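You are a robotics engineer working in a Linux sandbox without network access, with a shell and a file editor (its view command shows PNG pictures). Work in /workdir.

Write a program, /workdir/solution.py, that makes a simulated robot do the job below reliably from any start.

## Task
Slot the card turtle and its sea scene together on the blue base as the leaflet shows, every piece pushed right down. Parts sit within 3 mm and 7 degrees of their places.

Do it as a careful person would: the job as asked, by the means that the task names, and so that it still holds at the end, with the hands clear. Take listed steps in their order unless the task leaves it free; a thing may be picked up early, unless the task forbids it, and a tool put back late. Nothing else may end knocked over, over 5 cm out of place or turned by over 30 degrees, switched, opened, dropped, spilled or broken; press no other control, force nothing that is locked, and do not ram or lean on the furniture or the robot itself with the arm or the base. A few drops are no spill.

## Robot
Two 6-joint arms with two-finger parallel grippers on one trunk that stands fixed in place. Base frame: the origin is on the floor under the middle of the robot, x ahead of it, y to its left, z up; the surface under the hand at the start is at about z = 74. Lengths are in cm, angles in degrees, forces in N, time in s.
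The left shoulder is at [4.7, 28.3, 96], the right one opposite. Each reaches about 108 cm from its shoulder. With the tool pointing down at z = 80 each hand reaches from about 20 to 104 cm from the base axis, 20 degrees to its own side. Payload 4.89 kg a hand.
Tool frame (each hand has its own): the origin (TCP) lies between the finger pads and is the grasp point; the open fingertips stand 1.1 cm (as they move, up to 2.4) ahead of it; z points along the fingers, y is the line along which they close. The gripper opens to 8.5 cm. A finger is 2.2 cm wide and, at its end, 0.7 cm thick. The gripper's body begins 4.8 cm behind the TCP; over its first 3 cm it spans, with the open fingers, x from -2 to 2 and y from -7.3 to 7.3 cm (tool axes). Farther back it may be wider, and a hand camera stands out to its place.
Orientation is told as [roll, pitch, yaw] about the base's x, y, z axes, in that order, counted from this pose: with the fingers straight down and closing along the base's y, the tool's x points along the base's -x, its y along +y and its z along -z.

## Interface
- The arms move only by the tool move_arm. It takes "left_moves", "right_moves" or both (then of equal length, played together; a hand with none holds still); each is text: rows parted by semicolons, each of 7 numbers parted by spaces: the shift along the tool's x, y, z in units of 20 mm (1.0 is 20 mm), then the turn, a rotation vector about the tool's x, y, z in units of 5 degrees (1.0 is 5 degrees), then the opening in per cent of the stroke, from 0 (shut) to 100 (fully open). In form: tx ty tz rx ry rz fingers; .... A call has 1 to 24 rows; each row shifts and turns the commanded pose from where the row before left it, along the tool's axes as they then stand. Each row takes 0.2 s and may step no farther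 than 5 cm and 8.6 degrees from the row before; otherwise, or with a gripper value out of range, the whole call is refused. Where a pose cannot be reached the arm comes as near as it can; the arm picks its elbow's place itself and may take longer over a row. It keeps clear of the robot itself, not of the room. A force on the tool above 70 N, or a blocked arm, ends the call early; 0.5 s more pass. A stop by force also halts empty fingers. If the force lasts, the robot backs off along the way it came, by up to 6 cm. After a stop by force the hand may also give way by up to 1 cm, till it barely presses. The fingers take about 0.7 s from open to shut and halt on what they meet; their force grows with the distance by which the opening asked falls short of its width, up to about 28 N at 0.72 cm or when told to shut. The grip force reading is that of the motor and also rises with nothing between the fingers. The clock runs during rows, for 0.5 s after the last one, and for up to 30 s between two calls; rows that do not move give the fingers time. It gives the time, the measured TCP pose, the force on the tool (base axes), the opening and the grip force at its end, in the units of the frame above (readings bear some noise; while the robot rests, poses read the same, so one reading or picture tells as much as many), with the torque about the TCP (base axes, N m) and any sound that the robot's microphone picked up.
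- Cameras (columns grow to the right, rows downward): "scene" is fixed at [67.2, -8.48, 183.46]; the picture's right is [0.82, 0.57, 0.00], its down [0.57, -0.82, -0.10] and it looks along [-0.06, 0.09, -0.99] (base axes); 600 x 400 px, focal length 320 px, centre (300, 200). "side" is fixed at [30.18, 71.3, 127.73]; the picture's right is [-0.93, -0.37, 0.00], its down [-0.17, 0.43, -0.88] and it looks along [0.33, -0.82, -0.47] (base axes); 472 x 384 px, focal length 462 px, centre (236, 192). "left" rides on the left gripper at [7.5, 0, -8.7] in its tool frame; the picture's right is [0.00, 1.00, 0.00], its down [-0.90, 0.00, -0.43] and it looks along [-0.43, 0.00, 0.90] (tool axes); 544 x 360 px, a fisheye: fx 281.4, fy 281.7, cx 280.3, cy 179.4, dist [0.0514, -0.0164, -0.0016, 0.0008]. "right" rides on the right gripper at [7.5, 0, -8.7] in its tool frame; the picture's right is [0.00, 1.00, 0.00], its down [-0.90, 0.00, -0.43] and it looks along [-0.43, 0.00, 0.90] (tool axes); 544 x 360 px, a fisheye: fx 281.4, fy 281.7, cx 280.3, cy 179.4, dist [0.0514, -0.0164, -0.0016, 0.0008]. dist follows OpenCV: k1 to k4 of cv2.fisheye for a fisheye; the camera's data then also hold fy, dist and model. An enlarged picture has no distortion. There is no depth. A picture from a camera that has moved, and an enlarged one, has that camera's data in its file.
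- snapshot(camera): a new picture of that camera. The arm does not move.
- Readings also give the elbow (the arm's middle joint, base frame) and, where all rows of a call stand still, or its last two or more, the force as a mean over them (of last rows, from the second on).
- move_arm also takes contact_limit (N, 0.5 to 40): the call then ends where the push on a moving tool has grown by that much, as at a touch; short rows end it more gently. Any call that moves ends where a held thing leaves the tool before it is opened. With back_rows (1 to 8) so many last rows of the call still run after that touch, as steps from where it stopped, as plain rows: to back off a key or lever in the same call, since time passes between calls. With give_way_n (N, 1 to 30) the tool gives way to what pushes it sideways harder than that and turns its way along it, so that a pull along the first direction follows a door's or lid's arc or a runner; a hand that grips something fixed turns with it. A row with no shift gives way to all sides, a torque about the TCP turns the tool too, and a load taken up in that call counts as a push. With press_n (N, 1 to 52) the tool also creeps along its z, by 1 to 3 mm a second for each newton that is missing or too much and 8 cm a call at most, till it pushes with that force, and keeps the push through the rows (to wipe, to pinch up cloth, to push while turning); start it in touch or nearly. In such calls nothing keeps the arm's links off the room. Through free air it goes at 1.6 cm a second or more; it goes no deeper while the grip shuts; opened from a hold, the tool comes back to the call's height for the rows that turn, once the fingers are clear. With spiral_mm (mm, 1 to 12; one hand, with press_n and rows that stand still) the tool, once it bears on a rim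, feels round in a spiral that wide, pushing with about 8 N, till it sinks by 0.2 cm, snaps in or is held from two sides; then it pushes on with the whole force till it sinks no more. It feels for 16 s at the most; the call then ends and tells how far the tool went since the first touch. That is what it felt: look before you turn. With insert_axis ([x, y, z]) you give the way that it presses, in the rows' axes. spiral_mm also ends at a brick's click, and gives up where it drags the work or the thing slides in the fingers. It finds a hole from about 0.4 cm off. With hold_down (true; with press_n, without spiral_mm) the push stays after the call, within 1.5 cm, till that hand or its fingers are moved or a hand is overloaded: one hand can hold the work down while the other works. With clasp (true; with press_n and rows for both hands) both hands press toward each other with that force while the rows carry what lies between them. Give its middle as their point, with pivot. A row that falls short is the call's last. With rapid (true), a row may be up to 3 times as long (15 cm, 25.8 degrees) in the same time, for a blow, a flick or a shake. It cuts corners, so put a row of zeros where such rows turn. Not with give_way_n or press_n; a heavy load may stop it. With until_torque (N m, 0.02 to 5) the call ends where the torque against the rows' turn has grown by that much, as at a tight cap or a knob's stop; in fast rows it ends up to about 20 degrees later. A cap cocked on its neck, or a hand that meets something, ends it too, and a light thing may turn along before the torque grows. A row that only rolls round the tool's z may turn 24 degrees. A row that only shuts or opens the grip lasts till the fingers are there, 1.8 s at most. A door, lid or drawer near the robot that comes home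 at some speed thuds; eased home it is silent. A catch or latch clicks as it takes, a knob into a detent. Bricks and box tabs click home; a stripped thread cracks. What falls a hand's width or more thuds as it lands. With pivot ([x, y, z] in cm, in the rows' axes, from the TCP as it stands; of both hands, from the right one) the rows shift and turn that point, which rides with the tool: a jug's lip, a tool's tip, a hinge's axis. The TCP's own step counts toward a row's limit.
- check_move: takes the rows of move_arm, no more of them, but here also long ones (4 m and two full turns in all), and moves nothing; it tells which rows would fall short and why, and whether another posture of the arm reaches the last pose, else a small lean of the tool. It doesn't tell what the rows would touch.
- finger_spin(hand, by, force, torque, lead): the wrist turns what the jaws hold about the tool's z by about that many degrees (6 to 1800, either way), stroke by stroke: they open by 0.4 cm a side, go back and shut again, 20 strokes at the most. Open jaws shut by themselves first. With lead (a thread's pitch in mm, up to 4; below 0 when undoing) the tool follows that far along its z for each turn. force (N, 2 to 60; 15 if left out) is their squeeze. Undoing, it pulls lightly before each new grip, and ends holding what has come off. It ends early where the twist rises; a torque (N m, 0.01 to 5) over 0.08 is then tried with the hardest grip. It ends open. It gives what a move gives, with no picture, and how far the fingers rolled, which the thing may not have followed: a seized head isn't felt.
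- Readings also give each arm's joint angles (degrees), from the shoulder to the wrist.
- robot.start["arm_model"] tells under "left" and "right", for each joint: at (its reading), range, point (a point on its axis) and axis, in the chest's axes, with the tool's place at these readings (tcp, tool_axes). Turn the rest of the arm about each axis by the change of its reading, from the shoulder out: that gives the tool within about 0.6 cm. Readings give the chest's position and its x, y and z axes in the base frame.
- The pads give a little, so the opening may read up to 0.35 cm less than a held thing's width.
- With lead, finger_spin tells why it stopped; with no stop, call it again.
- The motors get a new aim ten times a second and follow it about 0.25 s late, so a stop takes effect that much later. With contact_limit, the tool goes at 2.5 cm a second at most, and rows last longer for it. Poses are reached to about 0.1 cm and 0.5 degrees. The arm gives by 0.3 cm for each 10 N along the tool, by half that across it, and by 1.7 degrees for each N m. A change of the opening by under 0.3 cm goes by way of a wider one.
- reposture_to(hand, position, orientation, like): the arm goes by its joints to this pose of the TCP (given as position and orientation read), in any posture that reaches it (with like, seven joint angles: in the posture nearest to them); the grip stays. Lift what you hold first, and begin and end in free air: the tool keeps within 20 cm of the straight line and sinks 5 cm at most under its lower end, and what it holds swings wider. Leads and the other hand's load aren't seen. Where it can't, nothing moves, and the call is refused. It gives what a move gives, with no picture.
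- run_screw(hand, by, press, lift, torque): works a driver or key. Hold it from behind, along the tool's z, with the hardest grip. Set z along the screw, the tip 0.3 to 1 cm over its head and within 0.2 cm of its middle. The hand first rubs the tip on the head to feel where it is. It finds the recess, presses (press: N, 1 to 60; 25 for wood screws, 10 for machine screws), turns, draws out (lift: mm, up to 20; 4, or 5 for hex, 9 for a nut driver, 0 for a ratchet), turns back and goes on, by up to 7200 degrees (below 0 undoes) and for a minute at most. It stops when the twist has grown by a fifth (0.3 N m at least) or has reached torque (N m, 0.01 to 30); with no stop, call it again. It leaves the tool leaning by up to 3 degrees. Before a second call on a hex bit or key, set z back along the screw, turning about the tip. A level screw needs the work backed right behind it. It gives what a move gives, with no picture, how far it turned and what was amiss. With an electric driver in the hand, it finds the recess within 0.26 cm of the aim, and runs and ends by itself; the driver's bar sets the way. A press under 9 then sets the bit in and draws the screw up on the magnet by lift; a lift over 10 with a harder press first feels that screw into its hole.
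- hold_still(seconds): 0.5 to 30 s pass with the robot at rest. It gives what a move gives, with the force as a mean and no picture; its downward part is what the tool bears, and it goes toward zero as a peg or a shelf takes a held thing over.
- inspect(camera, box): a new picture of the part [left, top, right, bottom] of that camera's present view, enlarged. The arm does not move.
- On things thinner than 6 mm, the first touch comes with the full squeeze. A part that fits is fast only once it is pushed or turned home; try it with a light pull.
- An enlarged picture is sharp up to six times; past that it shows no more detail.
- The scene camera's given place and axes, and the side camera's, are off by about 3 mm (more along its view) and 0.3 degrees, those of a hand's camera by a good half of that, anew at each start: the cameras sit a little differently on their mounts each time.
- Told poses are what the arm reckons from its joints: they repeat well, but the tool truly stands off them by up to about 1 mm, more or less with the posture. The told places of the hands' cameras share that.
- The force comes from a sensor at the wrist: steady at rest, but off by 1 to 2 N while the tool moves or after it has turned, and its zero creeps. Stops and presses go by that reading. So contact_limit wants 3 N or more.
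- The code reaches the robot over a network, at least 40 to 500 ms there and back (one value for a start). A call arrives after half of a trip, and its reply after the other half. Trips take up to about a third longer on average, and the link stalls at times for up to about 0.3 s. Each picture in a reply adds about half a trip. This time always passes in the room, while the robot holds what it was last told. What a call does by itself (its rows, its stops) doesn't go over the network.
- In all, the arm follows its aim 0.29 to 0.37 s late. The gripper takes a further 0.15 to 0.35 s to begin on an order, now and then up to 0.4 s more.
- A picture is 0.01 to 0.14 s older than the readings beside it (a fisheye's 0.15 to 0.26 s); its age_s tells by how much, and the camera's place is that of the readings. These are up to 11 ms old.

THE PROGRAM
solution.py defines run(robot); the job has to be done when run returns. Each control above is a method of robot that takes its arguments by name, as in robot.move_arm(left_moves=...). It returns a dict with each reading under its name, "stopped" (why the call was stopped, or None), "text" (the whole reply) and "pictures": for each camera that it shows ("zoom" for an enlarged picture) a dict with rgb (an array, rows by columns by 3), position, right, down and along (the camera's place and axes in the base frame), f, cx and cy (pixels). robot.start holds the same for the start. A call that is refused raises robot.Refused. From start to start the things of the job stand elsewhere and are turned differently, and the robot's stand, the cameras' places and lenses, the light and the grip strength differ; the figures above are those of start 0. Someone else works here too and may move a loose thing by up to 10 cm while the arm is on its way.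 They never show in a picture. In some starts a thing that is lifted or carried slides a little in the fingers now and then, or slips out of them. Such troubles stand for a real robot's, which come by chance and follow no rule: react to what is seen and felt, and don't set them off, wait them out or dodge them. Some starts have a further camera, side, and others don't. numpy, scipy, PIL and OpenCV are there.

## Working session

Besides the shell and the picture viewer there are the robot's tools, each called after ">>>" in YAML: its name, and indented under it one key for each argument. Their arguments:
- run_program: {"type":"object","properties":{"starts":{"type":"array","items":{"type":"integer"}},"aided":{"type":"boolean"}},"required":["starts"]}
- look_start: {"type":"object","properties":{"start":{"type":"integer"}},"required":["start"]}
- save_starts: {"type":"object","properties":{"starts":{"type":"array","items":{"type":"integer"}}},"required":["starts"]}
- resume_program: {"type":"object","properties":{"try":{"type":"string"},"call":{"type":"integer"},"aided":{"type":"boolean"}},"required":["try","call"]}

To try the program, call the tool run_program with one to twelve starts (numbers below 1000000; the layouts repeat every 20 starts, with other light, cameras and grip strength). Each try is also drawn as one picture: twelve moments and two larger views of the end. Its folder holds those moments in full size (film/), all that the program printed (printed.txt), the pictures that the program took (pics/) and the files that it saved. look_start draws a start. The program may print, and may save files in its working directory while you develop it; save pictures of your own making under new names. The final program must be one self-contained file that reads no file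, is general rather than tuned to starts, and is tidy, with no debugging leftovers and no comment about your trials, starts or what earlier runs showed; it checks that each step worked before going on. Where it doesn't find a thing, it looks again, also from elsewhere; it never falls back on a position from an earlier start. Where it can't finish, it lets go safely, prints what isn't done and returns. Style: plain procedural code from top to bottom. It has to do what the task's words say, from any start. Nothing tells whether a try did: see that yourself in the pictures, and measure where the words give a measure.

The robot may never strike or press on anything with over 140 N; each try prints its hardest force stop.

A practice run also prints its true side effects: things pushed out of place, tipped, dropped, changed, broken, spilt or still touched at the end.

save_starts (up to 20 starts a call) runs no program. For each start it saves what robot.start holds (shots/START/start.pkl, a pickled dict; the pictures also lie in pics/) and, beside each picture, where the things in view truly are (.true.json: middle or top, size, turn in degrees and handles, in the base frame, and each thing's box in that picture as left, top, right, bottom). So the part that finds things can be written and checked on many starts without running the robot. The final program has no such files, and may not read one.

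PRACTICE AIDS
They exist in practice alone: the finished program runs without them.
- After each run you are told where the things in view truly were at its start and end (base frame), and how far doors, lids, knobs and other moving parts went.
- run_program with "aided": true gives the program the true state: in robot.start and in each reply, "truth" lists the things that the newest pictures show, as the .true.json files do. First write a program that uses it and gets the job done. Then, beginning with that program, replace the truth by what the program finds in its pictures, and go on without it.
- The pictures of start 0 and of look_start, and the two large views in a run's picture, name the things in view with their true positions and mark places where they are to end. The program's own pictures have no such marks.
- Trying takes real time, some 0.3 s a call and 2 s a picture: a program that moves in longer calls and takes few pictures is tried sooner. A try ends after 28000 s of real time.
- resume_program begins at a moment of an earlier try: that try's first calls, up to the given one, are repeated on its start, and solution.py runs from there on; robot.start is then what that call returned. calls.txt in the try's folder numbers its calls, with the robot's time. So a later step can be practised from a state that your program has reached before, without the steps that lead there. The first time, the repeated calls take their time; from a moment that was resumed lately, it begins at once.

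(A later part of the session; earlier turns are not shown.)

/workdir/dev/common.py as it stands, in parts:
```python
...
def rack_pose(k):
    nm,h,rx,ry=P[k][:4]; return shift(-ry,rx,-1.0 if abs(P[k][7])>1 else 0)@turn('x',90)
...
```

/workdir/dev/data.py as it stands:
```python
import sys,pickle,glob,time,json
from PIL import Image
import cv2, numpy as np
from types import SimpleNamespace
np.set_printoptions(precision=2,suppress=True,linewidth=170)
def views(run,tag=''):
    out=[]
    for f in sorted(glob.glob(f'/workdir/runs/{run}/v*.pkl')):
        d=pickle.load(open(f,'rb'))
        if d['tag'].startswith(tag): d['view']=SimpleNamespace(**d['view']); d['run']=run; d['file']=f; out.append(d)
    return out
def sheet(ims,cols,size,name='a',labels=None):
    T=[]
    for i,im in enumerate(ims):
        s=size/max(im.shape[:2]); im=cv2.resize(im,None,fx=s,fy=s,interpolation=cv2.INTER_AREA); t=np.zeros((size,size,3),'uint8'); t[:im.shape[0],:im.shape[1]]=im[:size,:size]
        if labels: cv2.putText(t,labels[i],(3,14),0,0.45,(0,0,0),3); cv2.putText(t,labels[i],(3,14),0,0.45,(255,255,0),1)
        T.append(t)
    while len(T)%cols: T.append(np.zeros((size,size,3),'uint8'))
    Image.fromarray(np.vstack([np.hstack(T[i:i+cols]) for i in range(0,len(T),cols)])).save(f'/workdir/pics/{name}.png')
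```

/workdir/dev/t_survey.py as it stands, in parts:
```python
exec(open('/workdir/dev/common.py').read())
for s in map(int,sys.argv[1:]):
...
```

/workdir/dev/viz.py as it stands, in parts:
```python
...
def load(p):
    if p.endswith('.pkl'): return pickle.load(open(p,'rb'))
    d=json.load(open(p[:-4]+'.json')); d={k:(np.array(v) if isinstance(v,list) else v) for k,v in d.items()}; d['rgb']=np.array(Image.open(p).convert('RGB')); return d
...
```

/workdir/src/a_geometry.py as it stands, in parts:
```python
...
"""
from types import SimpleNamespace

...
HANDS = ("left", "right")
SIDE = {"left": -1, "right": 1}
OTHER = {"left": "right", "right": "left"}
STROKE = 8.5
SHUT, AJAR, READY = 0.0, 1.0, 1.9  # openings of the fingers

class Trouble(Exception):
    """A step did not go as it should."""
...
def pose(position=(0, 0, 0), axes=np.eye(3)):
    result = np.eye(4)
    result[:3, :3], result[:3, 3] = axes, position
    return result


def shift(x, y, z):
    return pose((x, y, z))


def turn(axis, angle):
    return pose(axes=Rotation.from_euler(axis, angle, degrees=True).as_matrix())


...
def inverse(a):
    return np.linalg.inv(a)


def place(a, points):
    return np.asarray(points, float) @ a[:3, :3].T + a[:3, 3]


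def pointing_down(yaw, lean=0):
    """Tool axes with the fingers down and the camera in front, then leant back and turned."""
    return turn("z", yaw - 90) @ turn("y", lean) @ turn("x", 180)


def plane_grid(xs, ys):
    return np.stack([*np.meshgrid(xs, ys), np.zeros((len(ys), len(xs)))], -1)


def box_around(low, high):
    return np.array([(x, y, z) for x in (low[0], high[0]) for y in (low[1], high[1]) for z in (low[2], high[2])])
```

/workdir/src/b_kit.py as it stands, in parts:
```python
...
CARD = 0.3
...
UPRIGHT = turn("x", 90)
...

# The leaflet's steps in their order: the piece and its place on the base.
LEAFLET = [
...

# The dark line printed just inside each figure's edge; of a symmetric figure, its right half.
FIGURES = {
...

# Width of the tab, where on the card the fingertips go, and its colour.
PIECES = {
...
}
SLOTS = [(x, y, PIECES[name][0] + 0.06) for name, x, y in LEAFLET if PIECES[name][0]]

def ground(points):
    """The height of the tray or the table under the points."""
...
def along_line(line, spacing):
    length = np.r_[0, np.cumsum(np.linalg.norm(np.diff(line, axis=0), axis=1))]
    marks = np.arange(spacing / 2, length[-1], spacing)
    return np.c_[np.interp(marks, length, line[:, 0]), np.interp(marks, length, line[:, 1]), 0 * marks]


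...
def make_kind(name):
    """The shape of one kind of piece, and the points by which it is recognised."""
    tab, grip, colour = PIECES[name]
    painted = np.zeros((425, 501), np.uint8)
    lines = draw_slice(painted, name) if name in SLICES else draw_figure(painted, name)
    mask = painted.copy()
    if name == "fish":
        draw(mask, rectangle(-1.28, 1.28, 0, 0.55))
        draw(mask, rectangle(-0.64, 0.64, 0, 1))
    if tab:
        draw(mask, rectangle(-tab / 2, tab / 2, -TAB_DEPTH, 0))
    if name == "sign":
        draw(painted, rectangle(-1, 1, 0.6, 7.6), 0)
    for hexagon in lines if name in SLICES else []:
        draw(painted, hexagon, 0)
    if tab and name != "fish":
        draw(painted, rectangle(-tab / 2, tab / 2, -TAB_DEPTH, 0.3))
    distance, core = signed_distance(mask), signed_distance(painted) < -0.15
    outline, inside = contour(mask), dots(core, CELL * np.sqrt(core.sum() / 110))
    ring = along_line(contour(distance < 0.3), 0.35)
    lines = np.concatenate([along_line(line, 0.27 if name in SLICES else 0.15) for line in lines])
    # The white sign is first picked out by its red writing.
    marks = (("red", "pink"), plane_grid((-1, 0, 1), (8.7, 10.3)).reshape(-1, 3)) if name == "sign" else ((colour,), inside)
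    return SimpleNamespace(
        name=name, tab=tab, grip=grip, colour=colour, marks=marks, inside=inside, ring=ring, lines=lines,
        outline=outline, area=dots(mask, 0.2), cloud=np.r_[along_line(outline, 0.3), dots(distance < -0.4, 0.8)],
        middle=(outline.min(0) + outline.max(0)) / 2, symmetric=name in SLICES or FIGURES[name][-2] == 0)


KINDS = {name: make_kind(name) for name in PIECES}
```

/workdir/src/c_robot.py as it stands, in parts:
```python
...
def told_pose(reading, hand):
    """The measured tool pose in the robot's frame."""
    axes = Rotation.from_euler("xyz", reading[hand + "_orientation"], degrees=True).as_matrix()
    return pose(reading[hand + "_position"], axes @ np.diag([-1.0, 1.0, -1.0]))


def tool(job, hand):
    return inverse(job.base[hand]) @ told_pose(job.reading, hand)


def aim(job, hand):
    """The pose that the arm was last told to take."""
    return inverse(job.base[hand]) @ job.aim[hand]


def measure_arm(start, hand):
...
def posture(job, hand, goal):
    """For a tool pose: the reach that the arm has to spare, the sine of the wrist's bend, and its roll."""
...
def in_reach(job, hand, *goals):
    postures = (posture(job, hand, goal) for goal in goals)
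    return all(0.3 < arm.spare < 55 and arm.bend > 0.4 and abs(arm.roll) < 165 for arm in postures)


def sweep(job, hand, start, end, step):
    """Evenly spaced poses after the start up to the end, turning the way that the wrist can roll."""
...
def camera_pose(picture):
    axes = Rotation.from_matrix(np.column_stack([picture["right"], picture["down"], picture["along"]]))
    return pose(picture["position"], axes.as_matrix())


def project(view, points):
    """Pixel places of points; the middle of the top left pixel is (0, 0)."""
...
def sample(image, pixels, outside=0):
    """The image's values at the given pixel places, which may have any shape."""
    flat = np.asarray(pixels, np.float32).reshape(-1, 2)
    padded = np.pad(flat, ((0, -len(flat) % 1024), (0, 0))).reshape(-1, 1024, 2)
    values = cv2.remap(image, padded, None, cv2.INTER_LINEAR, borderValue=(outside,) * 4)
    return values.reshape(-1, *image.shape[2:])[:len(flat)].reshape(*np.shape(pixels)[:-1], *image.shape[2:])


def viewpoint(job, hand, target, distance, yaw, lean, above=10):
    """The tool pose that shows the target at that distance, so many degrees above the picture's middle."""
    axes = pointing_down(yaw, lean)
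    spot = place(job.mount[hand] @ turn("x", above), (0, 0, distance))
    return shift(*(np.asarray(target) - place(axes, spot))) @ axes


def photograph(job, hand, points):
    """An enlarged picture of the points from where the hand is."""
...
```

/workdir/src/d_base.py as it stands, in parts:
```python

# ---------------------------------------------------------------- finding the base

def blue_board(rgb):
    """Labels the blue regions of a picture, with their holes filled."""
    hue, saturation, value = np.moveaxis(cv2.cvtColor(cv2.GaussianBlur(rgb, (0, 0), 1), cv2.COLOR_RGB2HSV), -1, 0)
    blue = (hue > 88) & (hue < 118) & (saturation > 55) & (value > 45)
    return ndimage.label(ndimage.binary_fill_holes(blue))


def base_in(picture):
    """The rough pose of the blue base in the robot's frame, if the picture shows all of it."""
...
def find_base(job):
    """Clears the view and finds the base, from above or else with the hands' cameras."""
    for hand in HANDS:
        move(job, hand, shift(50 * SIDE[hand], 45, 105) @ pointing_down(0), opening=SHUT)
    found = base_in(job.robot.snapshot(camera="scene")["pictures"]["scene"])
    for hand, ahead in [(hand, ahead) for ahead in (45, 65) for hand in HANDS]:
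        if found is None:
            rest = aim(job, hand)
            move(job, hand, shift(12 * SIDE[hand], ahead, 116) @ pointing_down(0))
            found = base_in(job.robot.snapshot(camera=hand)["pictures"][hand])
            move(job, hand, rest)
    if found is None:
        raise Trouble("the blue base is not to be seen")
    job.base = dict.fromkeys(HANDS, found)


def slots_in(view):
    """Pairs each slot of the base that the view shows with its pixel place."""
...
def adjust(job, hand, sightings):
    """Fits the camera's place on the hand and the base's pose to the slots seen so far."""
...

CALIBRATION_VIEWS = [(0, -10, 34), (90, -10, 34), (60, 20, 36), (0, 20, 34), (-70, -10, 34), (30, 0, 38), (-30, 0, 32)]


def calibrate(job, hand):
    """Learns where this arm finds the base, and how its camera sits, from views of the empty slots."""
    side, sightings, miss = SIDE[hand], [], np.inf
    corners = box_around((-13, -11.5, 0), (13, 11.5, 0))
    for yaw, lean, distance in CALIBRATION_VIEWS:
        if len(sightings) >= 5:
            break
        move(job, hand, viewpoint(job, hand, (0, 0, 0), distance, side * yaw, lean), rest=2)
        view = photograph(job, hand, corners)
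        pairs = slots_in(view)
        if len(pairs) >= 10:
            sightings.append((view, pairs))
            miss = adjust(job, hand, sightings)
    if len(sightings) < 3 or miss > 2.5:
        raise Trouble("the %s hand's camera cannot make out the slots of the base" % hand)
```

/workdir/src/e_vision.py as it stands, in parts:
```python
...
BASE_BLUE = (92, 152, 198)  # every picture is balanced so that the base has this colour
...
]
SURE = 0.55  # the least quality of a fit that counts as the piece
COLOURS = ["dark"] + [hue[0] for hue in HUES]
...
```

```bash
cd /workdir && sed -i 's/^SURE = 0.55/SURE = 0.45/' src/e_vision.py && python - <<'E'
s=open('src/b_kit.py').read()
old=s[s.index('# Width of the tab, where'):s.index('SLOTS =')]
s=s.replace(old,'''# Each kind's colour and the width of its tab.
PIECES = {
    "long rib": ("teal", 4.4), "short rib": ("green", 3.6),
    "large arch": ("yellow", 0), "medium arch": ("orange", 0), "small arch": ("brown", 0),
    "head": ("lime", 2.2), "tail": ("lime", 1.6), "large flipper": ("lime", 2.4), "small flipper": ("lime", 1.6),
    "sign": ("white", 2.2), "seaweed": ("teal", 1.8),
    "starfish": ("red", 1.8), "coral": ("pink", 1.8), "fish": ("purple", 1.8),
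}
''').replace('PIECES[name][0]','PIECES[name][1]').replace('tab, grip, colour = PIECES','colour, tab = PIECES').replace('grip=grip, ','')
old=s[s.index("# The leaflet's steps"):s.index('# The dark line')]
s=s.replace(old,'''# The leaflet's steps in their order; in each the pieces and their places on the base.
STEPS = [
    [("short rib", 0, 3), ("long rib", 0, 0), ("short rib", 0, -3)],
    [("large arch", 0, 0), ("medium arch", -2.7, 0), ("medium arch", 2.7, 0), ("small arch", -5.4, 0), ("small arch", 5.4, 0)],
    [("head", -10.1, 0), ("tail", 9.6, 0)],
    [("large flipper", -4.6, 7.3), ("small flipper", 5, 7.3), ("large flipper", -4.6, -7.3), ("small flipper", 5, -7.3)],
    [("sign", 0, 10.1), ("seaweed", -10.8, 10.1), ("seaweed", 10.8, 10.1)],
    [("coral", 0.4, -10.1), ("starfish", -10.8, -10.1), ("fish", 10.6, -10.1)],
]
LEAFLET = [entry for step in STEPS for entry in step]

''')
open('src/b_kit.py','w').write(s)

s=open('src/d_base.py').read()
s=s.replace('shift(50 * SIDE[hand], 45, 105) @ pointing_down(0), opening=SHUT','shift(41 * SIDE[hand], 38, 106) @ pointing_down(0), opening=SHUT')
s=s.replace('shift(12 * SIDE[hand], ahead, 116)','shift(8 * SIDE[hand], ahead, 116)')
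old=s[s.index('CALIBRATION_VIEWS ='):]
s=s.replace(old,'''def calibrate(job, hand):
    """Learns where this arm finds the base, how its camera sits and how it renders colours, from the empty base."""
    sightings, miss = [], np.inf
    for distance, yaw, lean, above in CALIBRATION_VIEWS:
        goal = viewpoint(job, hand, (0, 0, 0), distance, SIDE[hand] * yaw, lean, above)
        if len(sightings) == 6 or not in_reach(job, hand, goal):
            continue
        move(job, hand, goal, opening=STROKE, rest=2)
        view = photograph(job, hand, box_around((-13, -11.5, 0), (13, 11.5, 0)))
        pairs = slots_in(view)
        if len(pairs) >= 9:
            sightings.append((view, pairs))
            miss = adjust(job, hand, sightings)
    if len(sightings) < 3 or miss > 2.5:
        raise Trouble("the %s hand's camera cannot make out the slots of the base" % hand)
    board = plane_grid(range(-10, 11), range(-9, 10)).reshape(-1, 3)
    job.balance[hand] = BASE_BLUE / np.median(np.concatenate([sample(view.rgb, project(view, board)) for view, _ in sightings]), 0)
''')
s=s.replace('''finding the base

def blue''','''finding the base

# Views as distance, yaw towards the hand's own side, lean, and angle above the middle of the picture.
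CALIBRATION_VIEWS = [
    (34, 0, -10, 10), (34, 90, -10, 10), (36, 60, 20, 10), (34, 0, 20, 10), (34, -70, -10, 10), (36, 35, 15, -12),
    (38, 30, 0, 10), (32, -30, 0, 10), (30, 120, 0, 10),
]


def blue''')
open('src/d_base.py','w').write(s)
E
cat > src/f_clear.py <<'E'


# ---------------------------------------------------------------- keeping clear

MARGIN = 1.0  # kept free around a travelling hand
LANES = np.arange(-8.7, 15, 1.45)  # lines along which a piece may be carried past the others


def fingertip(opening):
    """How far the fingertips stand ahead of the TCP; the fingers swing forward as they shut."""
    return np.sqrt(5.75 ** 2 - (opening / 2 - 0.55) ** 2) - 3.33


def hand_boxes(opening):
    """Boxes that hold the hand: in the tool's axes the range of x, the range of |y| and the front in z."""
    half, tip = opening / 2, fingertip(opening)
    fingers = [(-1.1, 1.1, half, half + 0.7, tip), (-1.1, 1.1, half, half + 1.3, tip - 0.7), (-1.4, 1.4, -9, half + 1.7, tip - 3.8)]
    links = [(-width, width, -9, np.interp(back + 1, (4.8, 9.2), (3.05 + 1.07 * half, 6.3 + 0.3 * half)), tip - back)
             for back, width in ((4.4, 1.4), (5.3, 1.4), (6.2, 2), (7.2, 2), (8.2, 2))]
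    camera, wrist = (-5.5, 10, -9, 3.8, -8.4), (-6, 6, -9, 6, -19)
    return np.array([*fingers, *links, camera, wrist])


def hand_points(opening):
    """Points spread over the hand, in the tool's axes."""
    return np.array([(x, side * y, z) for left, right, inner, outer, front in hand_boxes(opening) for side in (-1, 1)
                     for x in np.linspace(left, right, 3) for y in (max(inner, outer / 3), outer)
                     for z in np.linspace(front, front - right - 2, 4)])


def gap(goal, boxes, points):
    """The least room between the points and the boxes at a tool pose; the boxes reach back without end."""
    x, y, z = place(inverse(goal), points).T[:, :, None]
    left, right, inner, outer, front = boxes.T
    return np.maximum.reduce([left - x, x - right, inner - np.abs(y), np.abs(y) - outer, z - front]).min(initial=9) - CARD / 2


def gap_to_ground(goal, boxes):
    corners = boxes[:, [(x, y, 4) for x in (0, 1) for y in (2, 3)]].reshape(-1, 3).clip((-99, 0, -99))
    corners = place(goal, np.r_[corners, corners * (1, -1, 1)])
    return (corners[:, 2] - ground(corners)).min()


def is_clear(goal, boxes, points):
    return gap_to_ground(goal, boxes) > MARGIN and gap(goal, boxes, points) > MARGIN


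def others(job, piece=None):
    """The pieces, but for this one, that stand or lie in known places."""
    return [other for other in job.pieces if other is not piece and other.pose is not None]


def obstacles(job, hand=None, but=None):
    """Points of all that is in the way of a hand: the pieces and the other hand."""
    clouds = [place(piece.pose, piece.kind.cloud) for piece in others(job, but)]
    if hand:
        clouds.append(place(tool(job, OTHER[hand]), hand_points(job.opening[OTHER[hand]])))
    return np.concatenate([np.zeros((0, 3)), *clouds])


def travel(job, hand, goal, opening=None, load=None):
    """Takes a hand, and the piece that it holds, up, along the lowest clear way and down to the goal."""
    start, points = aim(job, hand), obstacles(job, hand)
    boxes = np.r_[hand_boxes(job.opening[hand]), hand_boxes(job.opening[hand] if opening is None else opening)]
    lanes = [None]
    if load:
        x, y, z = place(inverse(load.grip.pose), load.kind.outline).T
        boxes = np.r_[hand_boxes(job.opening[hand]), [(x.min(), x.max(), -9, np.abs(y).max(), z.max())]]
        lanes += sorted(LANES, key=lambda y: abs(y - start[1, 3]) + abs(y - goal[1, 3]) + 0.1 * abs(y - goal[1, 3]))
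    for level in np.arange(min(start[2, 3], goal[2, 3]), 40):
        first, last = (shift(0, 0, max(0, level - end[2, 3])) @ end for end in (start, goal))
        if not (is_clear(first, boxes, points) and is_clear(last, boxes, points)):
            continue
        for lane in lanes:
            bends = [] if lane is None else [shift(0, lane - end[1, 3], level - end[2, 3]) @ end for end in (first, last)]
            way = [first, *bends, last]
            if in_reach(job, hand, *way[1:]) and all(
                    is_clear(step, boxes, points) for a, b in zip(way, way[1:]) for step in sweep(job, hand, a, b, 2)):
                for corner in [*way, goal]:
                    if np.abs(aim(job, hand) - corner).max() > 0.2 or corner is goal:
                        move(job, hand, corner, opening=None if corner is first else opening, rest=corner is goal)
                return
    raise Trouble("the %s hand has no clear way" % hand)


def backed_off(job, hand, goal, opening):
    """The nearest pose behind the goal, along the tool's axis, from which the hand is free to travel."""
    boxes, points = hand_boxes(opening), obstacles(job)
    for back in np.arange(2, 14, 0.5):
        behind = goal @ shift(0, 0, -back)
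        if all(is_clear(shift(0, 0, rise) @ behind, boxes, points) for rise in (0, 2, 5)):
            break
    return behind


def park(job, hand):
    goal = shift(37 * SIDE[hand], -14, 25) @ pointing_down(0)
    if np.abs(aim(job, hand) - goal).max() > 0.5:
        travel(job, hand, goal)
E
cat > src/g_grips.py <<'E'


# ---------------------------------------------------------------- choosing grips
# A grip is the tool's pose in the piece's frame. Costs rank the choices; the lowest is taken.

FROM_ABOVE = inverse(UPRIGHT) @ pointing_down(90)  # fingers on the faces, coming from the top edge
FLIPS = (np.eye(4), turn("z", 180))
EDGE_BITE = 0.8  # how far the fingertips pass a card that they hold by its edges, where there is room
STEEPEST = 52  # the most that a hand leans near the tray
HANDOVER_COST = 2.5


@cache
def face_grips(name):
    """Grips with a pad on each face of the card."""
    kind, grips = KINDS[name], []
    for angle in range(0, 360, 15):
        frame = turn("z", angle)
        x, y, _ = place(inverse(frame), kind.area).T
        for across in np.arange(-10, 10.1, 0.5):
            between = y[np.abs(x - across) < 1.1]
            for depth in (3.4, 2.9, 2.4, 1.9, 1.4)[not kind.tab:] if len(between) else ():
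                tip = y[np.abs(x - across) < 1.6].max() - depth
                area = (between > tip).sum() * 0.2 ** 2
                if area > 1.3:
                    at = frame @ shift(across, tip + fingertip(CARD), 0) @ FROM_ABOVE
                    cost = 1 - 0.13 * min(area, 7) + 0.04 * abs(across - x.mean())
                    grips += [SimpleNamespace(pose=at @ flip, width=CARD, depth=depth, cost=cost) for flip in FLIPS]
    return grips


@cache
def edge_grips(name):
    """Grips on two opposite edges of the card, for one that lies flat."""
    kind, grips = KINDS[name], []
    edge, offsets = along_line(kind.outline, 0.05), np.arange(-12, 12, 0.1)
    approaches = [turn("y", angle) @ flip for angle in (0, 25, -25, 180, 155, 205) for flip in FLIPS]
    for angle in range(0, 180, 10):
        frame = turn("z", angle)
        x, y, _ = place(inverse(frame), edge).T
        between = np.abs(x - offsets[:, None]) < 1.05
        high, low = np.where(between, y, -20).max(1), np.where(between, y, 20).min(1)
        # Both pads must bear on edges that face them, opposite each other, even if the hand is a little off.
        touching = [np.ma.array(np.broadcast_to(x, between.shape), mask=~between | (np.abs(y - side[:, None]) > 0.05))
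                    for side in (high, low)]
        skew = np.maximum(touching[0].min(1) - touching[1].max(1), touching[1].min(1) - touching[0].max(1)).filled(9)
        even = np.maximum(np.abs(np.gradient(high)), np.abs(np.gradient(low))) < 0.035
        leeway = 0.1 * ndimage.distance_transform_edt(even & (skew < 0.12 * (high - low)) & (np.abs(high - low - 4.3) < 3.2))
        for i in np.flatnonzero(leeway[::2] > 0.25) * 2:
            width, at = high[i] - low[i], frame @ shift(offsets[i], (high[i] + low[i]) / 2, 0)
            cost = 1.5 - min(leeway[i], 0.6) + 0.05 * abs(offsets[i] - x.mean()) + max(0, skew[i])
            grips += [SimpleNamespace(pose=at @ approach @ shift(0, 0, EDGE_BITE - fingertip(width)), width=width, depth=EDGE_BITE,
                                      cost=cost + 0.3 * (abs(approach[2, 2]) < 1)) for approach in approaches]
    return grips


def lean_of(goal):
    return np.degrees(np.arccos(np.clip(-goal[2, 2], -1, 1)))


def posture_cost(job, hand, goal):
    """Prefers an upright hand with its camera away from the other hand, on an arm that is not stretched."""
    return (lean_of(goal) / 45) ** 2 + 0.1 * (1 - SIDE[hand] * goal[0, 0]) + 0.02 * max(0, 6 - posture(job, hand, goal).spare)


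def hover_height(kind):
    return 3.0 if kind.tab else 8.3


def places(piece):
    """The poses in which the piece is as the leaflet shows."""
    return [piece.place, piece.place @ turn("y", 180)][:1 + piece.kind.symmetric]


def plan_insertion(job, piece, hand, grip, points):
    """The cost of setting the piece in its place with this grip, and the piece's pose there."""
    best, boxes = (np.inf, None), hand_boxes(AJAR)
    lever = abs(place(grip.pose, (0, 0, 1.2))[0])
    for target in places(piece) if grip.width == CARD else ():
        seat = target @ grip.pose
        if lean_of(seat) > 35 or not in_reach(job, hand, seat, shift(0, 0, hover_height(piece.kind) + 1) @ seat):
            continue
        room = gap(seat, boxes, points)
        # An arch that is well into the ribs can be let go a little short of the base.
        if gap_to_ground(seat, boxes) > 0.4 and (room > 0.1 or not piece.kind.tab and gap(shift(0, 0, 2.2) @ seat, boxes, points) > 0):
            cost = posture_cost(job, hand, seat) + lean_of(seat) / 40 + 0.06 * lever ** 2 + 0.5 * np.clip(0.4 - room, 0, 0.4) + (room <= 0.1)
            best = min(best, (cost, target), key=lambda plan: plan[0])
    return best


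def takers(job, piece, hand):
    """The grips by which this hand may take the piece from the other, with all that they cost, the best first."""
    points, ranked = obstacles(job, but=piece), []
    for grip in face_grips(piece.kind.name):
        cost = plan_insertion(job, piece, hand, grip, points)[0] if grip.pose[1, 2] < -0.8 else np.inf
        # Failing that, a grip that leaves the top free for handing the piece back.
        top = np.linalg.norm(place(grip.pose, (0, 0, 1.2))[:2] - (0, piece.kind.outline[:, 1].max()))
        ranked.append((grip.cost + min(cost, 2 * HANDOVER_COST + max(0, 4 - top) + abs(grip.pose[1, 2])), grip))
    return sorted(ranked, key=lambda entry: entry[0])


def plan_handover(held, ranked):
    """The cost of the best of the ranked grips that keeps clear of the holding hand, and that grip."""
    best = (np.inf, None)
    giver, giver_boxes = place(held.pose, hand_points(held.width)), hand_boxes(held.width + 1)
    taker, taker_boxes = hand_points(TAKING), hand_boxes(TAKING)
    for cost, grip in ranked:
        if cost > best[0]:
            break
        apart = np.degrees(np.arccos(np.clip(held.pose[:3, 2] @ grip.pose[:3, 2], -1, 1)))
        cost += ((apart - 90) / 60) ** 2
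        if apart > 55 and cost < best[0]:
            room = min(gap(grip.pose, taker_boxes, giver), gap(held.pose, giver_boxes, place(grip.pose, taker)))
            if room > 0.15:
                best = min(best, (cost + 1.5 * max(0, 0.6 - room), grip), key=lambda plan: plan[0])
    return HANDOVER_COST + best[0], best[1]


def pick_options(piece):
    """Ways to close the fingers on the piece as it stands or lies: least cost, grip, tool pose and opening."""
    options = []
    for askew in (0,) if piece.standing else (0, 18, -18, 36, -36):
        # Fingers that come a little askew set a leaning card upright as they shut.
        swing = shift(0, 0, 1.4) @ turn("x", askew) @ shift(0, 0, -1.4)
        opening = READY + (0 if piece.standing else 0.3 + abs(askew) / 20)
        options += [(grip.cost + abs(askew) / 45, grip, piece.pose @ grip.pose @ swing, opening)
                    for grip in face_grips(piece.kind.name) if askew == 0 or grip.depth < 2.5]
    if not piece.standing:
        options += [(grip.cost + HANDOVER_COST, grip, piece.pose @ grip.pose, min(STROKE, grip.width + 1.4))
                    for grip in edge_grips(piece.kind.name)]
    options = [option for option in options if lean_of(option[2]) < STEEPEST]
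    return sorted(options, key=lambda option: option[0] + (lean_of(option[2]) / 45) ** 2)


def plan_pick(job, piece):
    """The best way to take the piece up, all the way to its place considered, or None if there is none."""
    best, ranked = None, {}
    points, own = obstacles(job, but=piece), place(piece.pose, piece.kind.cloud)
    near = points[np.linalg.norm(points - own.mean(0), axis=1) < 24]
    for least, grip, goal, opening in pick_options(piece):
        if best and least + (lean_of(goal) / 45) ** 2 > best.cost:
            break
        boxes, by_edges = np.r_[hand_boxes(opening), hand_boxes(grip.width)], grip.width > CARD
        short = -gap_to_ground(goal, boxes) / -goal[2, 2]
        if short > ((EDGE_BITE - 0.08 if abs(grip.pose[2, 2]) > 0.99 else 0.3) if by_edges else -0.3):
            continue
        if by_edges and short > 0:
            back = shift(0, 0, -short)
            grip, goal = SimpleNamespace(pose=grip.pose @ back, width=grip.width, depth=EDGE_BITE - short, cost=grip.cost), goal @ back
            least += 0.4 * short
        room = gap(goal, boxes, near)
        if room < 0.15 or not by_edges and gap(goal, hand_boxes(opening), own) < 0.1:
            continue
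        least += (1 if piece.standing else 2.5) * max(0, 0.7 - room) + 0.5 * sum(
            np.abs(goal - failed).max() < 1 for failed in piece.failed) ** 2
        for hand in HANDS:
            if SIDE[hand] * goal[0, 3] < -17 or not in_reach(job, hand, goal, goal @ shift(0, 0, -4), shift(0, 0, 4) @ goal):
                continue
            cost = least + posture_cost(job, hand, goal) + 0.02 * max(0, -SIDE[hand] * goal[0, 3])
            cost -= HANDOVER_COST * by_edges
            after = plan_insertion(job, piece, hand, grip, points)[0]
            if np.isinf(after) and (not best or cost + HANDOVER_COST < best.cost) and not (piece.standing and best):
                if hand not in ranked:
                    ranked[hand] = takers(job, piece, OTHER[hand])
                after = plan_handover(grip, ranked[hand])[0]
            if cost + after < (best.cost if best else np.inf):
                best = SimpleNamespace(cost=cost + after, hand=hand, grip=grip, goal=goal, opening=opening)
    return best
E
sed -i 's/^from types import SimpleNamespace/from functools import cache\nfrom itertools import permutations\nfrom types import SimpleNamespace/; s/^SHUT, AJAR, READY = 0.0, 1.0, 1.9/SHUT, AJAR, READY, TAKING = 0.0, 1.0, 1.7, 2.2/' src/a_geometry.py
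cat >> dev/common.py <<'E'
def fake_job(x0=64,y0=0,done=0):
    st=pickle.load(open('/workdir/shots/0/start.pkl','rb'))
    job=SimpleNamespace(robot=SimpleNamespace(start=st),reading=dict(st),base=dict.fromkeys(HANDS,shift(x0,y0,76.3)@turn('z',-90)),opening=dict.fromkeys(HANDS,1.0),aim={},arm={h:measure_arm(st,h) for h in HANDS},
        mount={h:inverse(told_pose(st,h))@camera_pose(st['pictures'][h]) for h in HANDS},pieces=[])
    order=[2,0,1,3,4,5,6,7,8,9,12,13,10,11,14,15,16,18,17,19]
    for i,(k,(name,x,y)) in enumerate(zip(order,LEAFLET)):
        kind=KINDS[name]; T=shift(x,y,0)@turn('z',0 if kind.tab else 90)@UPRIGHT
        if name=='small flipper': k=11 if y>0 else 13
        job.pieces.append(SimpleNamespace(kind=kind,place=T,pose=T if i<done else rack_pose(k),standing=True,failed=[],hand=None,grip=None))
    for h in HANDS: fake_set(job,h,shift(37*SIDE[h],-14,25)@pointing_down(0))
    return job
def fake_set(job,h,T):
    W=job.base[h]@T; job.aim[h]=W; job.reading[h+'_position']=W[:3,3]; job.reading[h+'_orientation']=Rotation.from_matrix(W[:3,:3]@np.diag([-1.,1,-1])).as_euler('xyz',degrees=True)
E
cat > dev/t_plan.py <<'E'
exec(open('/workdir/dev/common.py').read())
t0=time.time(); print({n:(len(face_grips(n)),len(edge_grips(n))//12) for n in KINDS},time.time()-t0)
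log=[]
def move(job,h,*g,opening=None,**k):
    if opening is not None: job.opening[h]=opening
    for x in g: fake_set(job,h,x); log.append(x[:3,3].round(1).tolist())
for x0,y0 in eval(sys.argv[1]):
  job=fake_job(x0,y0); print(x0,y0)
  for p in job.pieces:
    t0=time.time(); pl=plan_pick(job,p); t1=time.time()-t0; h=pl.hand; c,T=plan_insertion(job,p,h,pl.grip,obstacles(job,but=p))
    tip=place(pl.grip.pose,(0,0,2.4)); fake_set(job,h,shift(0,0,2)@pl.goal); job.opening[h]=0; p.pose=None; p.grip=pl.grip; log.clear(); t0=time.time()
    try: travel(job,h,shift(0,0,hover_height(p.kind))@T@pl.grip.pose,load=p)
    except Exception as e: log.append(str(e))
    print('%-13s %s c%.2f ins %.2f tip %s lean %.0f cam %.0f %.1fs %.1fs'%(p.kind.name,h[0],pl.cost,c,tip[:2],lean_of(pl.goal),pl.goal[0,0],t1,time.time()-t0),str([[a,b,round(z-pl.goal[2,3],1)] for a,b,z in log] if not isinstance(log[-1],str) else log).replace(' ',''))
    p.pose=p.place; fake_set(job,h,shift(37*SIDE[h],-14,25)@pointing_down(0))
E
python dev/t_plan.py '[(64,0)]'; python - <<'E'
import json,glob
print(open(glob.glob('/workdir/shots/0/pics/*.true.json')[0]).read()[:300])
E
```

```text
{'long rib': (5260, 15), 'short rib': (4590, 73), 'large arch': (3392, 64), 'medium arch': (3212, 64), 'small arch': (2636, 46), 'head': (2704, 154), 'tail': (1652, 69), 'large flipper': (2344, 140), 'small flipper': (1816, 130), 'sign': (4588, 109), 'seaweed': (3032, 106), 'starfish': (2040, 118), 'coral': (1992, 149), 'fish': (2056, 143)} 1.4892551898956299
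64 0
short rib     r c0.09 ins 0.00 tip [0.   2.61] lean 0 cam 1 0.1s 0.0s [[32.7,2.9,np.float64(2.0)],[0.0,2.9,np.float64(2.0)],[0.0,3.0,np.float64(3.0)],[0.0,3.0,np.float64(3.0)]]
long rib      l c0.12 ins 0.01 tip [-0.5   3.41] lean 0 cam -1 0.1s 0.4s [[-33.4,11.6,np.float64(8.0)],[-33.4,1.5,np.float64(8.0)],[-0.5,1.5,np.float64(8.0)],[-0.5,0.0,np.float64(8.0)],[-0.5,0.0,np.float64(3.0)]]
short rib     l c0.18 ins 0.01 tip [0.5  3.11] lean 0 cam -1 1.6s 0.0s [[-32.2,-2.9,np.float64(2.0)],[0.5,-2.9,np.float64(2.0)],[0.5,-3.0,np.float64(3.0)],[0.5,-3.0,np.float64(3.0)]]
large arch    l c0.52 ins 0.31 tip [-1.5   3.91] lean 0 cam -1 1.7s 0.5s [[-34.2,5.8,np.float64(9.0)],[-0.0,-1.5,np.float64(9.3)],[-0.0,-1.5,np.float64(9.3)]]
medium arch   l c0.50 ins 0.31 tip [-1.5   3.51] lean 0 cam -1 1.5s 0.1s [[-34.8,-5.8,np.float64(4.0)],[-2.7,-1.5,np.float64(9.3)],[-2.7,-1.5,np.float64(9.3)]]
medium arch   r c0.50 ins 0.31 tip [-1.5   3.51] lean 0 cam 1 1.6s 0.1s [[30.8,-5.8,np.float64(5.0)],[2.7,-1.5,np.float64(9.3)],[2.7,-1.5,np.float64(9.3)]]
small arch    l c0.75 ins 0.32 tip [1.5  3.01] lean 0 cam -1 1.6s 0.2s [[-30.8,-11.6,np.float64(5.0)],[-5.4,1.5,np.float64(9.3)],[-5.4,1.5,np.float64(9.3)]]
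small arch    r c0.77 ins 0.34 tip [1.5  3.01] lean 0 cam 1 1.7s 0.2s [[33.4,-11.6,np.float64(5.0)],[5.4,1.5,np.float64(9.3)],[5.4,1.5,np.float64(9.3)]]
head          l c0.43 ins 0.01 tip [-0.5   4.11] lean 0 cam -1 0.1s 0.0s [[-21.8,5.8,np.float64(6.0)],[-10.6,0.0,np.float64(6.0)],[-10.6,0.0,np.float64(3.0)]]
tail          r c0.65 ins 0.00 tip [0.   0.91] lean 0 cam 1 0.9s 0.0s [[23.2,-11.6,np.float64(6.0)],[9.6,0.0,np.float64(6.0)],[9.6,0.0,np.float64(3.0)]]
large flipper r c1.03 ins 0.11 tip [0.   1.01] lean 0 cam 1 0.5s 0.0s [[25.4,5.8,np.float64(6.0)],[-4.6,7.3,np.float64(6.0)],[-4.6,7.3,np.float64(3.0)]]
small flipper r c0.61 ins 0.13 tip [0.5  0.71] lean 0 cam 1 0.0s 0.2s [[22.4,-5.8,np.float64(6.0)],[5.5,7.3,np.float64(6.0)],[5.5,7.3,np.float64(3.0)]]
large flipper l c0.32 ins 0.13 tip [-0.5   0.51] lean 0 cam -1 0.4s 0.0s [[-5.1,-7.3,np.float64(3.0)],[-5.1,-7.3,np.float64(3.0)]]
small flipper l c0.61 ins 0.13 tip [0.5  0.71] lean 0 cam -1 0.0s 0.2s [[-22.9,-11.6,np.float64(4.0)],[-22.9,-8.7,np.float64(4.0)],[5.5,-8.7,np.float64(4.0)],[5.5,-7.3,np.float64(4.0)],[5.5,-7.3,np.float64(3.0)]]
sign          r c0.09 ins 0.00 tip [0.   7.81] lean 0 cam 1 0.1s 0.0s [[32.9,8.7,np.float64(2.0)],[0.0,8.7,np.float64(2.0)],[0.0,10.1,np.float64(3.0)],[0.0,10.1,np.float64(3.0)]]
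seaweed       l c0.38 ins 0.00 tip [0.   6.01] lean 0 cam -1 0.0s 0.0s [[-10.8,10.1,np.float64(3.0)],[-10.8,10.1,np.float64(3.0)]]
seaweed       r c0.38 ins 0.00 tip [0.   6.01] lean 0 cam 1 0.0s 0.0s [[10.8,10.1,np.float64(3.0)],[10.8,10.1,np.float64(3.0)]]
coral         r c0.33 ins 0.01 tip [0.5  0.61] lean 0 cam 1 0.0s 0.2s [[33.8,5.8,np.float64(4.0)],[33.8,-8.7,np.float64(4.0)],[0.9,-8.7,np.float64(4.0)],[0.9,-10.1,np.float64(4.0)],[0.9,-10.1,np.float64(3.0)]]
starfish      l c0.22 ins 0.00 tip [0.   0.61] lean 0 cam -1 0.0s 0.0s [[-10.8,-10.1,np.float64(3.0)],[-10.8,-10.1,np.float64(3.0)]]
fish          r c0.24 ins 0.01 tip [0.5  0.71] lean 0 cam 1 0.0s 0.0s [[11.1,-10.1,np.float64(3.0)],[11.1,-10.1,np.float64(3.0)]]
{"time_s": 0.0, "things": [{"name": "long shell rib", "centre": [75.6, 24.9, 79.2], "size": [15.6, 0.3, 7.7], "yaw": -90.0, "tilt": 0, "foot_top_z": [75.3, 83.1], "box": [51, 253, 115, 329]}, {"name": "short shell rib", "centre": [64.0, 24.7, 78.9], "size": [13.4, 0.3, 7.0], "yaw": -90.0, "tilt": 0,
```

```bash
cd /workdir && sed -i 's/np.abs(y).max(), z.max())\]\]/np.abs(y).max(), z.max() + SLIDE)]]/; s/^LANES = /SLIDE = 0.9  # and this much more under a piece, which may slide in the fingers\nLANES = /' src/f_clear.py && sed -i 's/else 8.3$/else 9.0/' src/g_grips.py && sed -i 's/shift(0,0,2)@pl.goal/shift(0,0,3)@pl.goal/; s/round(z-pl.goal\[2,3\],1)/float(round(z-pl.goal[2,3],1))/' dev/t_plan.py && python - <<'E'
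import json,glob,numpy as np
for s in range(20):
    T=[t for f in glob.glob(f'/workdir/shots/{s}/pics/*.true.json') for t in json.load(open(f))['things']]
    t=[t for t in T if t['name']=='long shell rib']; u=[t for t in T if t['name']=='turtle tail']
    print(s,(np.array(t[0]['centre'][:2])-(11.6,32.9)).round(1) if t else (np.array(u[0]['centre'][:2])-(-11.6,-23.3)).round(1),end='; ')
E
python dev/t_plan.py '[(74,-8),(74,7),(54,7)]' | cut -c1-150 | grep -v "lean 0 .*[0-9]\]\]$"
```

```text
0 [64. -8.]; 1 [59.  2.]; 2 [64.  7.]; 3 [69.  7.]; 4 [69.  7.]; 5 [69. -3.]; 6 [54. -3.]; 7 [64.  2.]; 8 [69.  2.]; 9 [59.  7.]; 10 [74.  2.]; 11 [64. -3.]; 12 [69. -8.]; 13 [69.  7.]; 14 [69. -3.]; 15 [64. -3.]; 16 [59.  7.]; 17 [64. -3.]; 18 [64.  7.]; 19 [54.  7.]; {'long rib': (5260, 15), 'short rib': (4590, 73), 'large arch': (3392, 64), 'medium arch': (3212, 64), 'small arch': (2636, 46), 'head': (2704, 154), 
74 -8
long rib      l c0.12 ins 0.01 tip [-0.5   3.41] lean 0 cam -1 0.1s 0.2s [[-33.4,11.6,9.0],[-33.4,1.5,9.0],[-0.5,1.5,9.0],[-0.5,0.0,9.0],[-0.5,0.0,3.0
small flipper l c0.61 ins 0.13 tip [0.5  0.71] lean 0 cam -1 0.0s 0.1s [[-22.9,-11.6,4.0],[-22.9,-8.7,4.0],[5.5,-8.7,4.0],[5.5,-7.3,4.0],[5.5,-7.3,3.0
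74 7
long rib      l c0.12 ins 0.01 tip [-0.5   3.41] lean 0 cam -1 0.1s 0.4s [[-33.4,11.6,9.0],[-33.4,1.5,9.0],[-0.5,1.5,9.0],[-0.5,0.0,9.0],[-0.5,0.0,3.0
large flipper r c9.53 ins inf tip [0.   0.51] lean 0 cam 1 0.6s 0.0s ['matmul:Inputoperand1doesnothaveenoughdimensions(has0,gufunccorewithsignature(n?
small flipper l c0.61 ins 0.13 tip [0.5  0.71] lean 0 cam -1 0.0s 0.1s [[-22.9,-11.6,4.0],[-22.9,-8.7,4.0],[5.5,-8.7,4.0],[5.5,-7.3,4.0],[5.5,-7.3,3.0
sign          r c0.79 ins 0.56 tip [0.15 8.29] lean 15 cam 1 1.6s 0.0s [[33.7,11.6,6.0],[33.7,10.2,6.0],[0.8,10.2,6.0],[0.8,10.1,3.0]]
54 7
long rib      l c0.12 ins 0.01 tip [-0.5   3.41] lean 0 cam -1 0.1s 0.4s [[-33.4,11.6,9.0],[-33.4,1.5,9.0],[-0.5,1.5,9.0],[-0.5,0.0,9.0],[-0.5,0.0,3.0
small arch    l c2.55 ins 1.83 tip [0.55 3.98] lean 15 cam -1 1.6s 0.0s [[-31.1,-11.6,11.0],[-5.4,1.2,11.0],[-5.4,1.2,10.0]]
small flipper l c0.61 ins 0.13 tip [0.5  0.71] lean 0 cam -1 0.0s 0.1s [[-22.9,-11.6,4.0],[-22.9,-8.7,4.0],[5.5,-8.7,4.0],[5.5,-7.3,4.0],[5.5,-7.3,3.0
```

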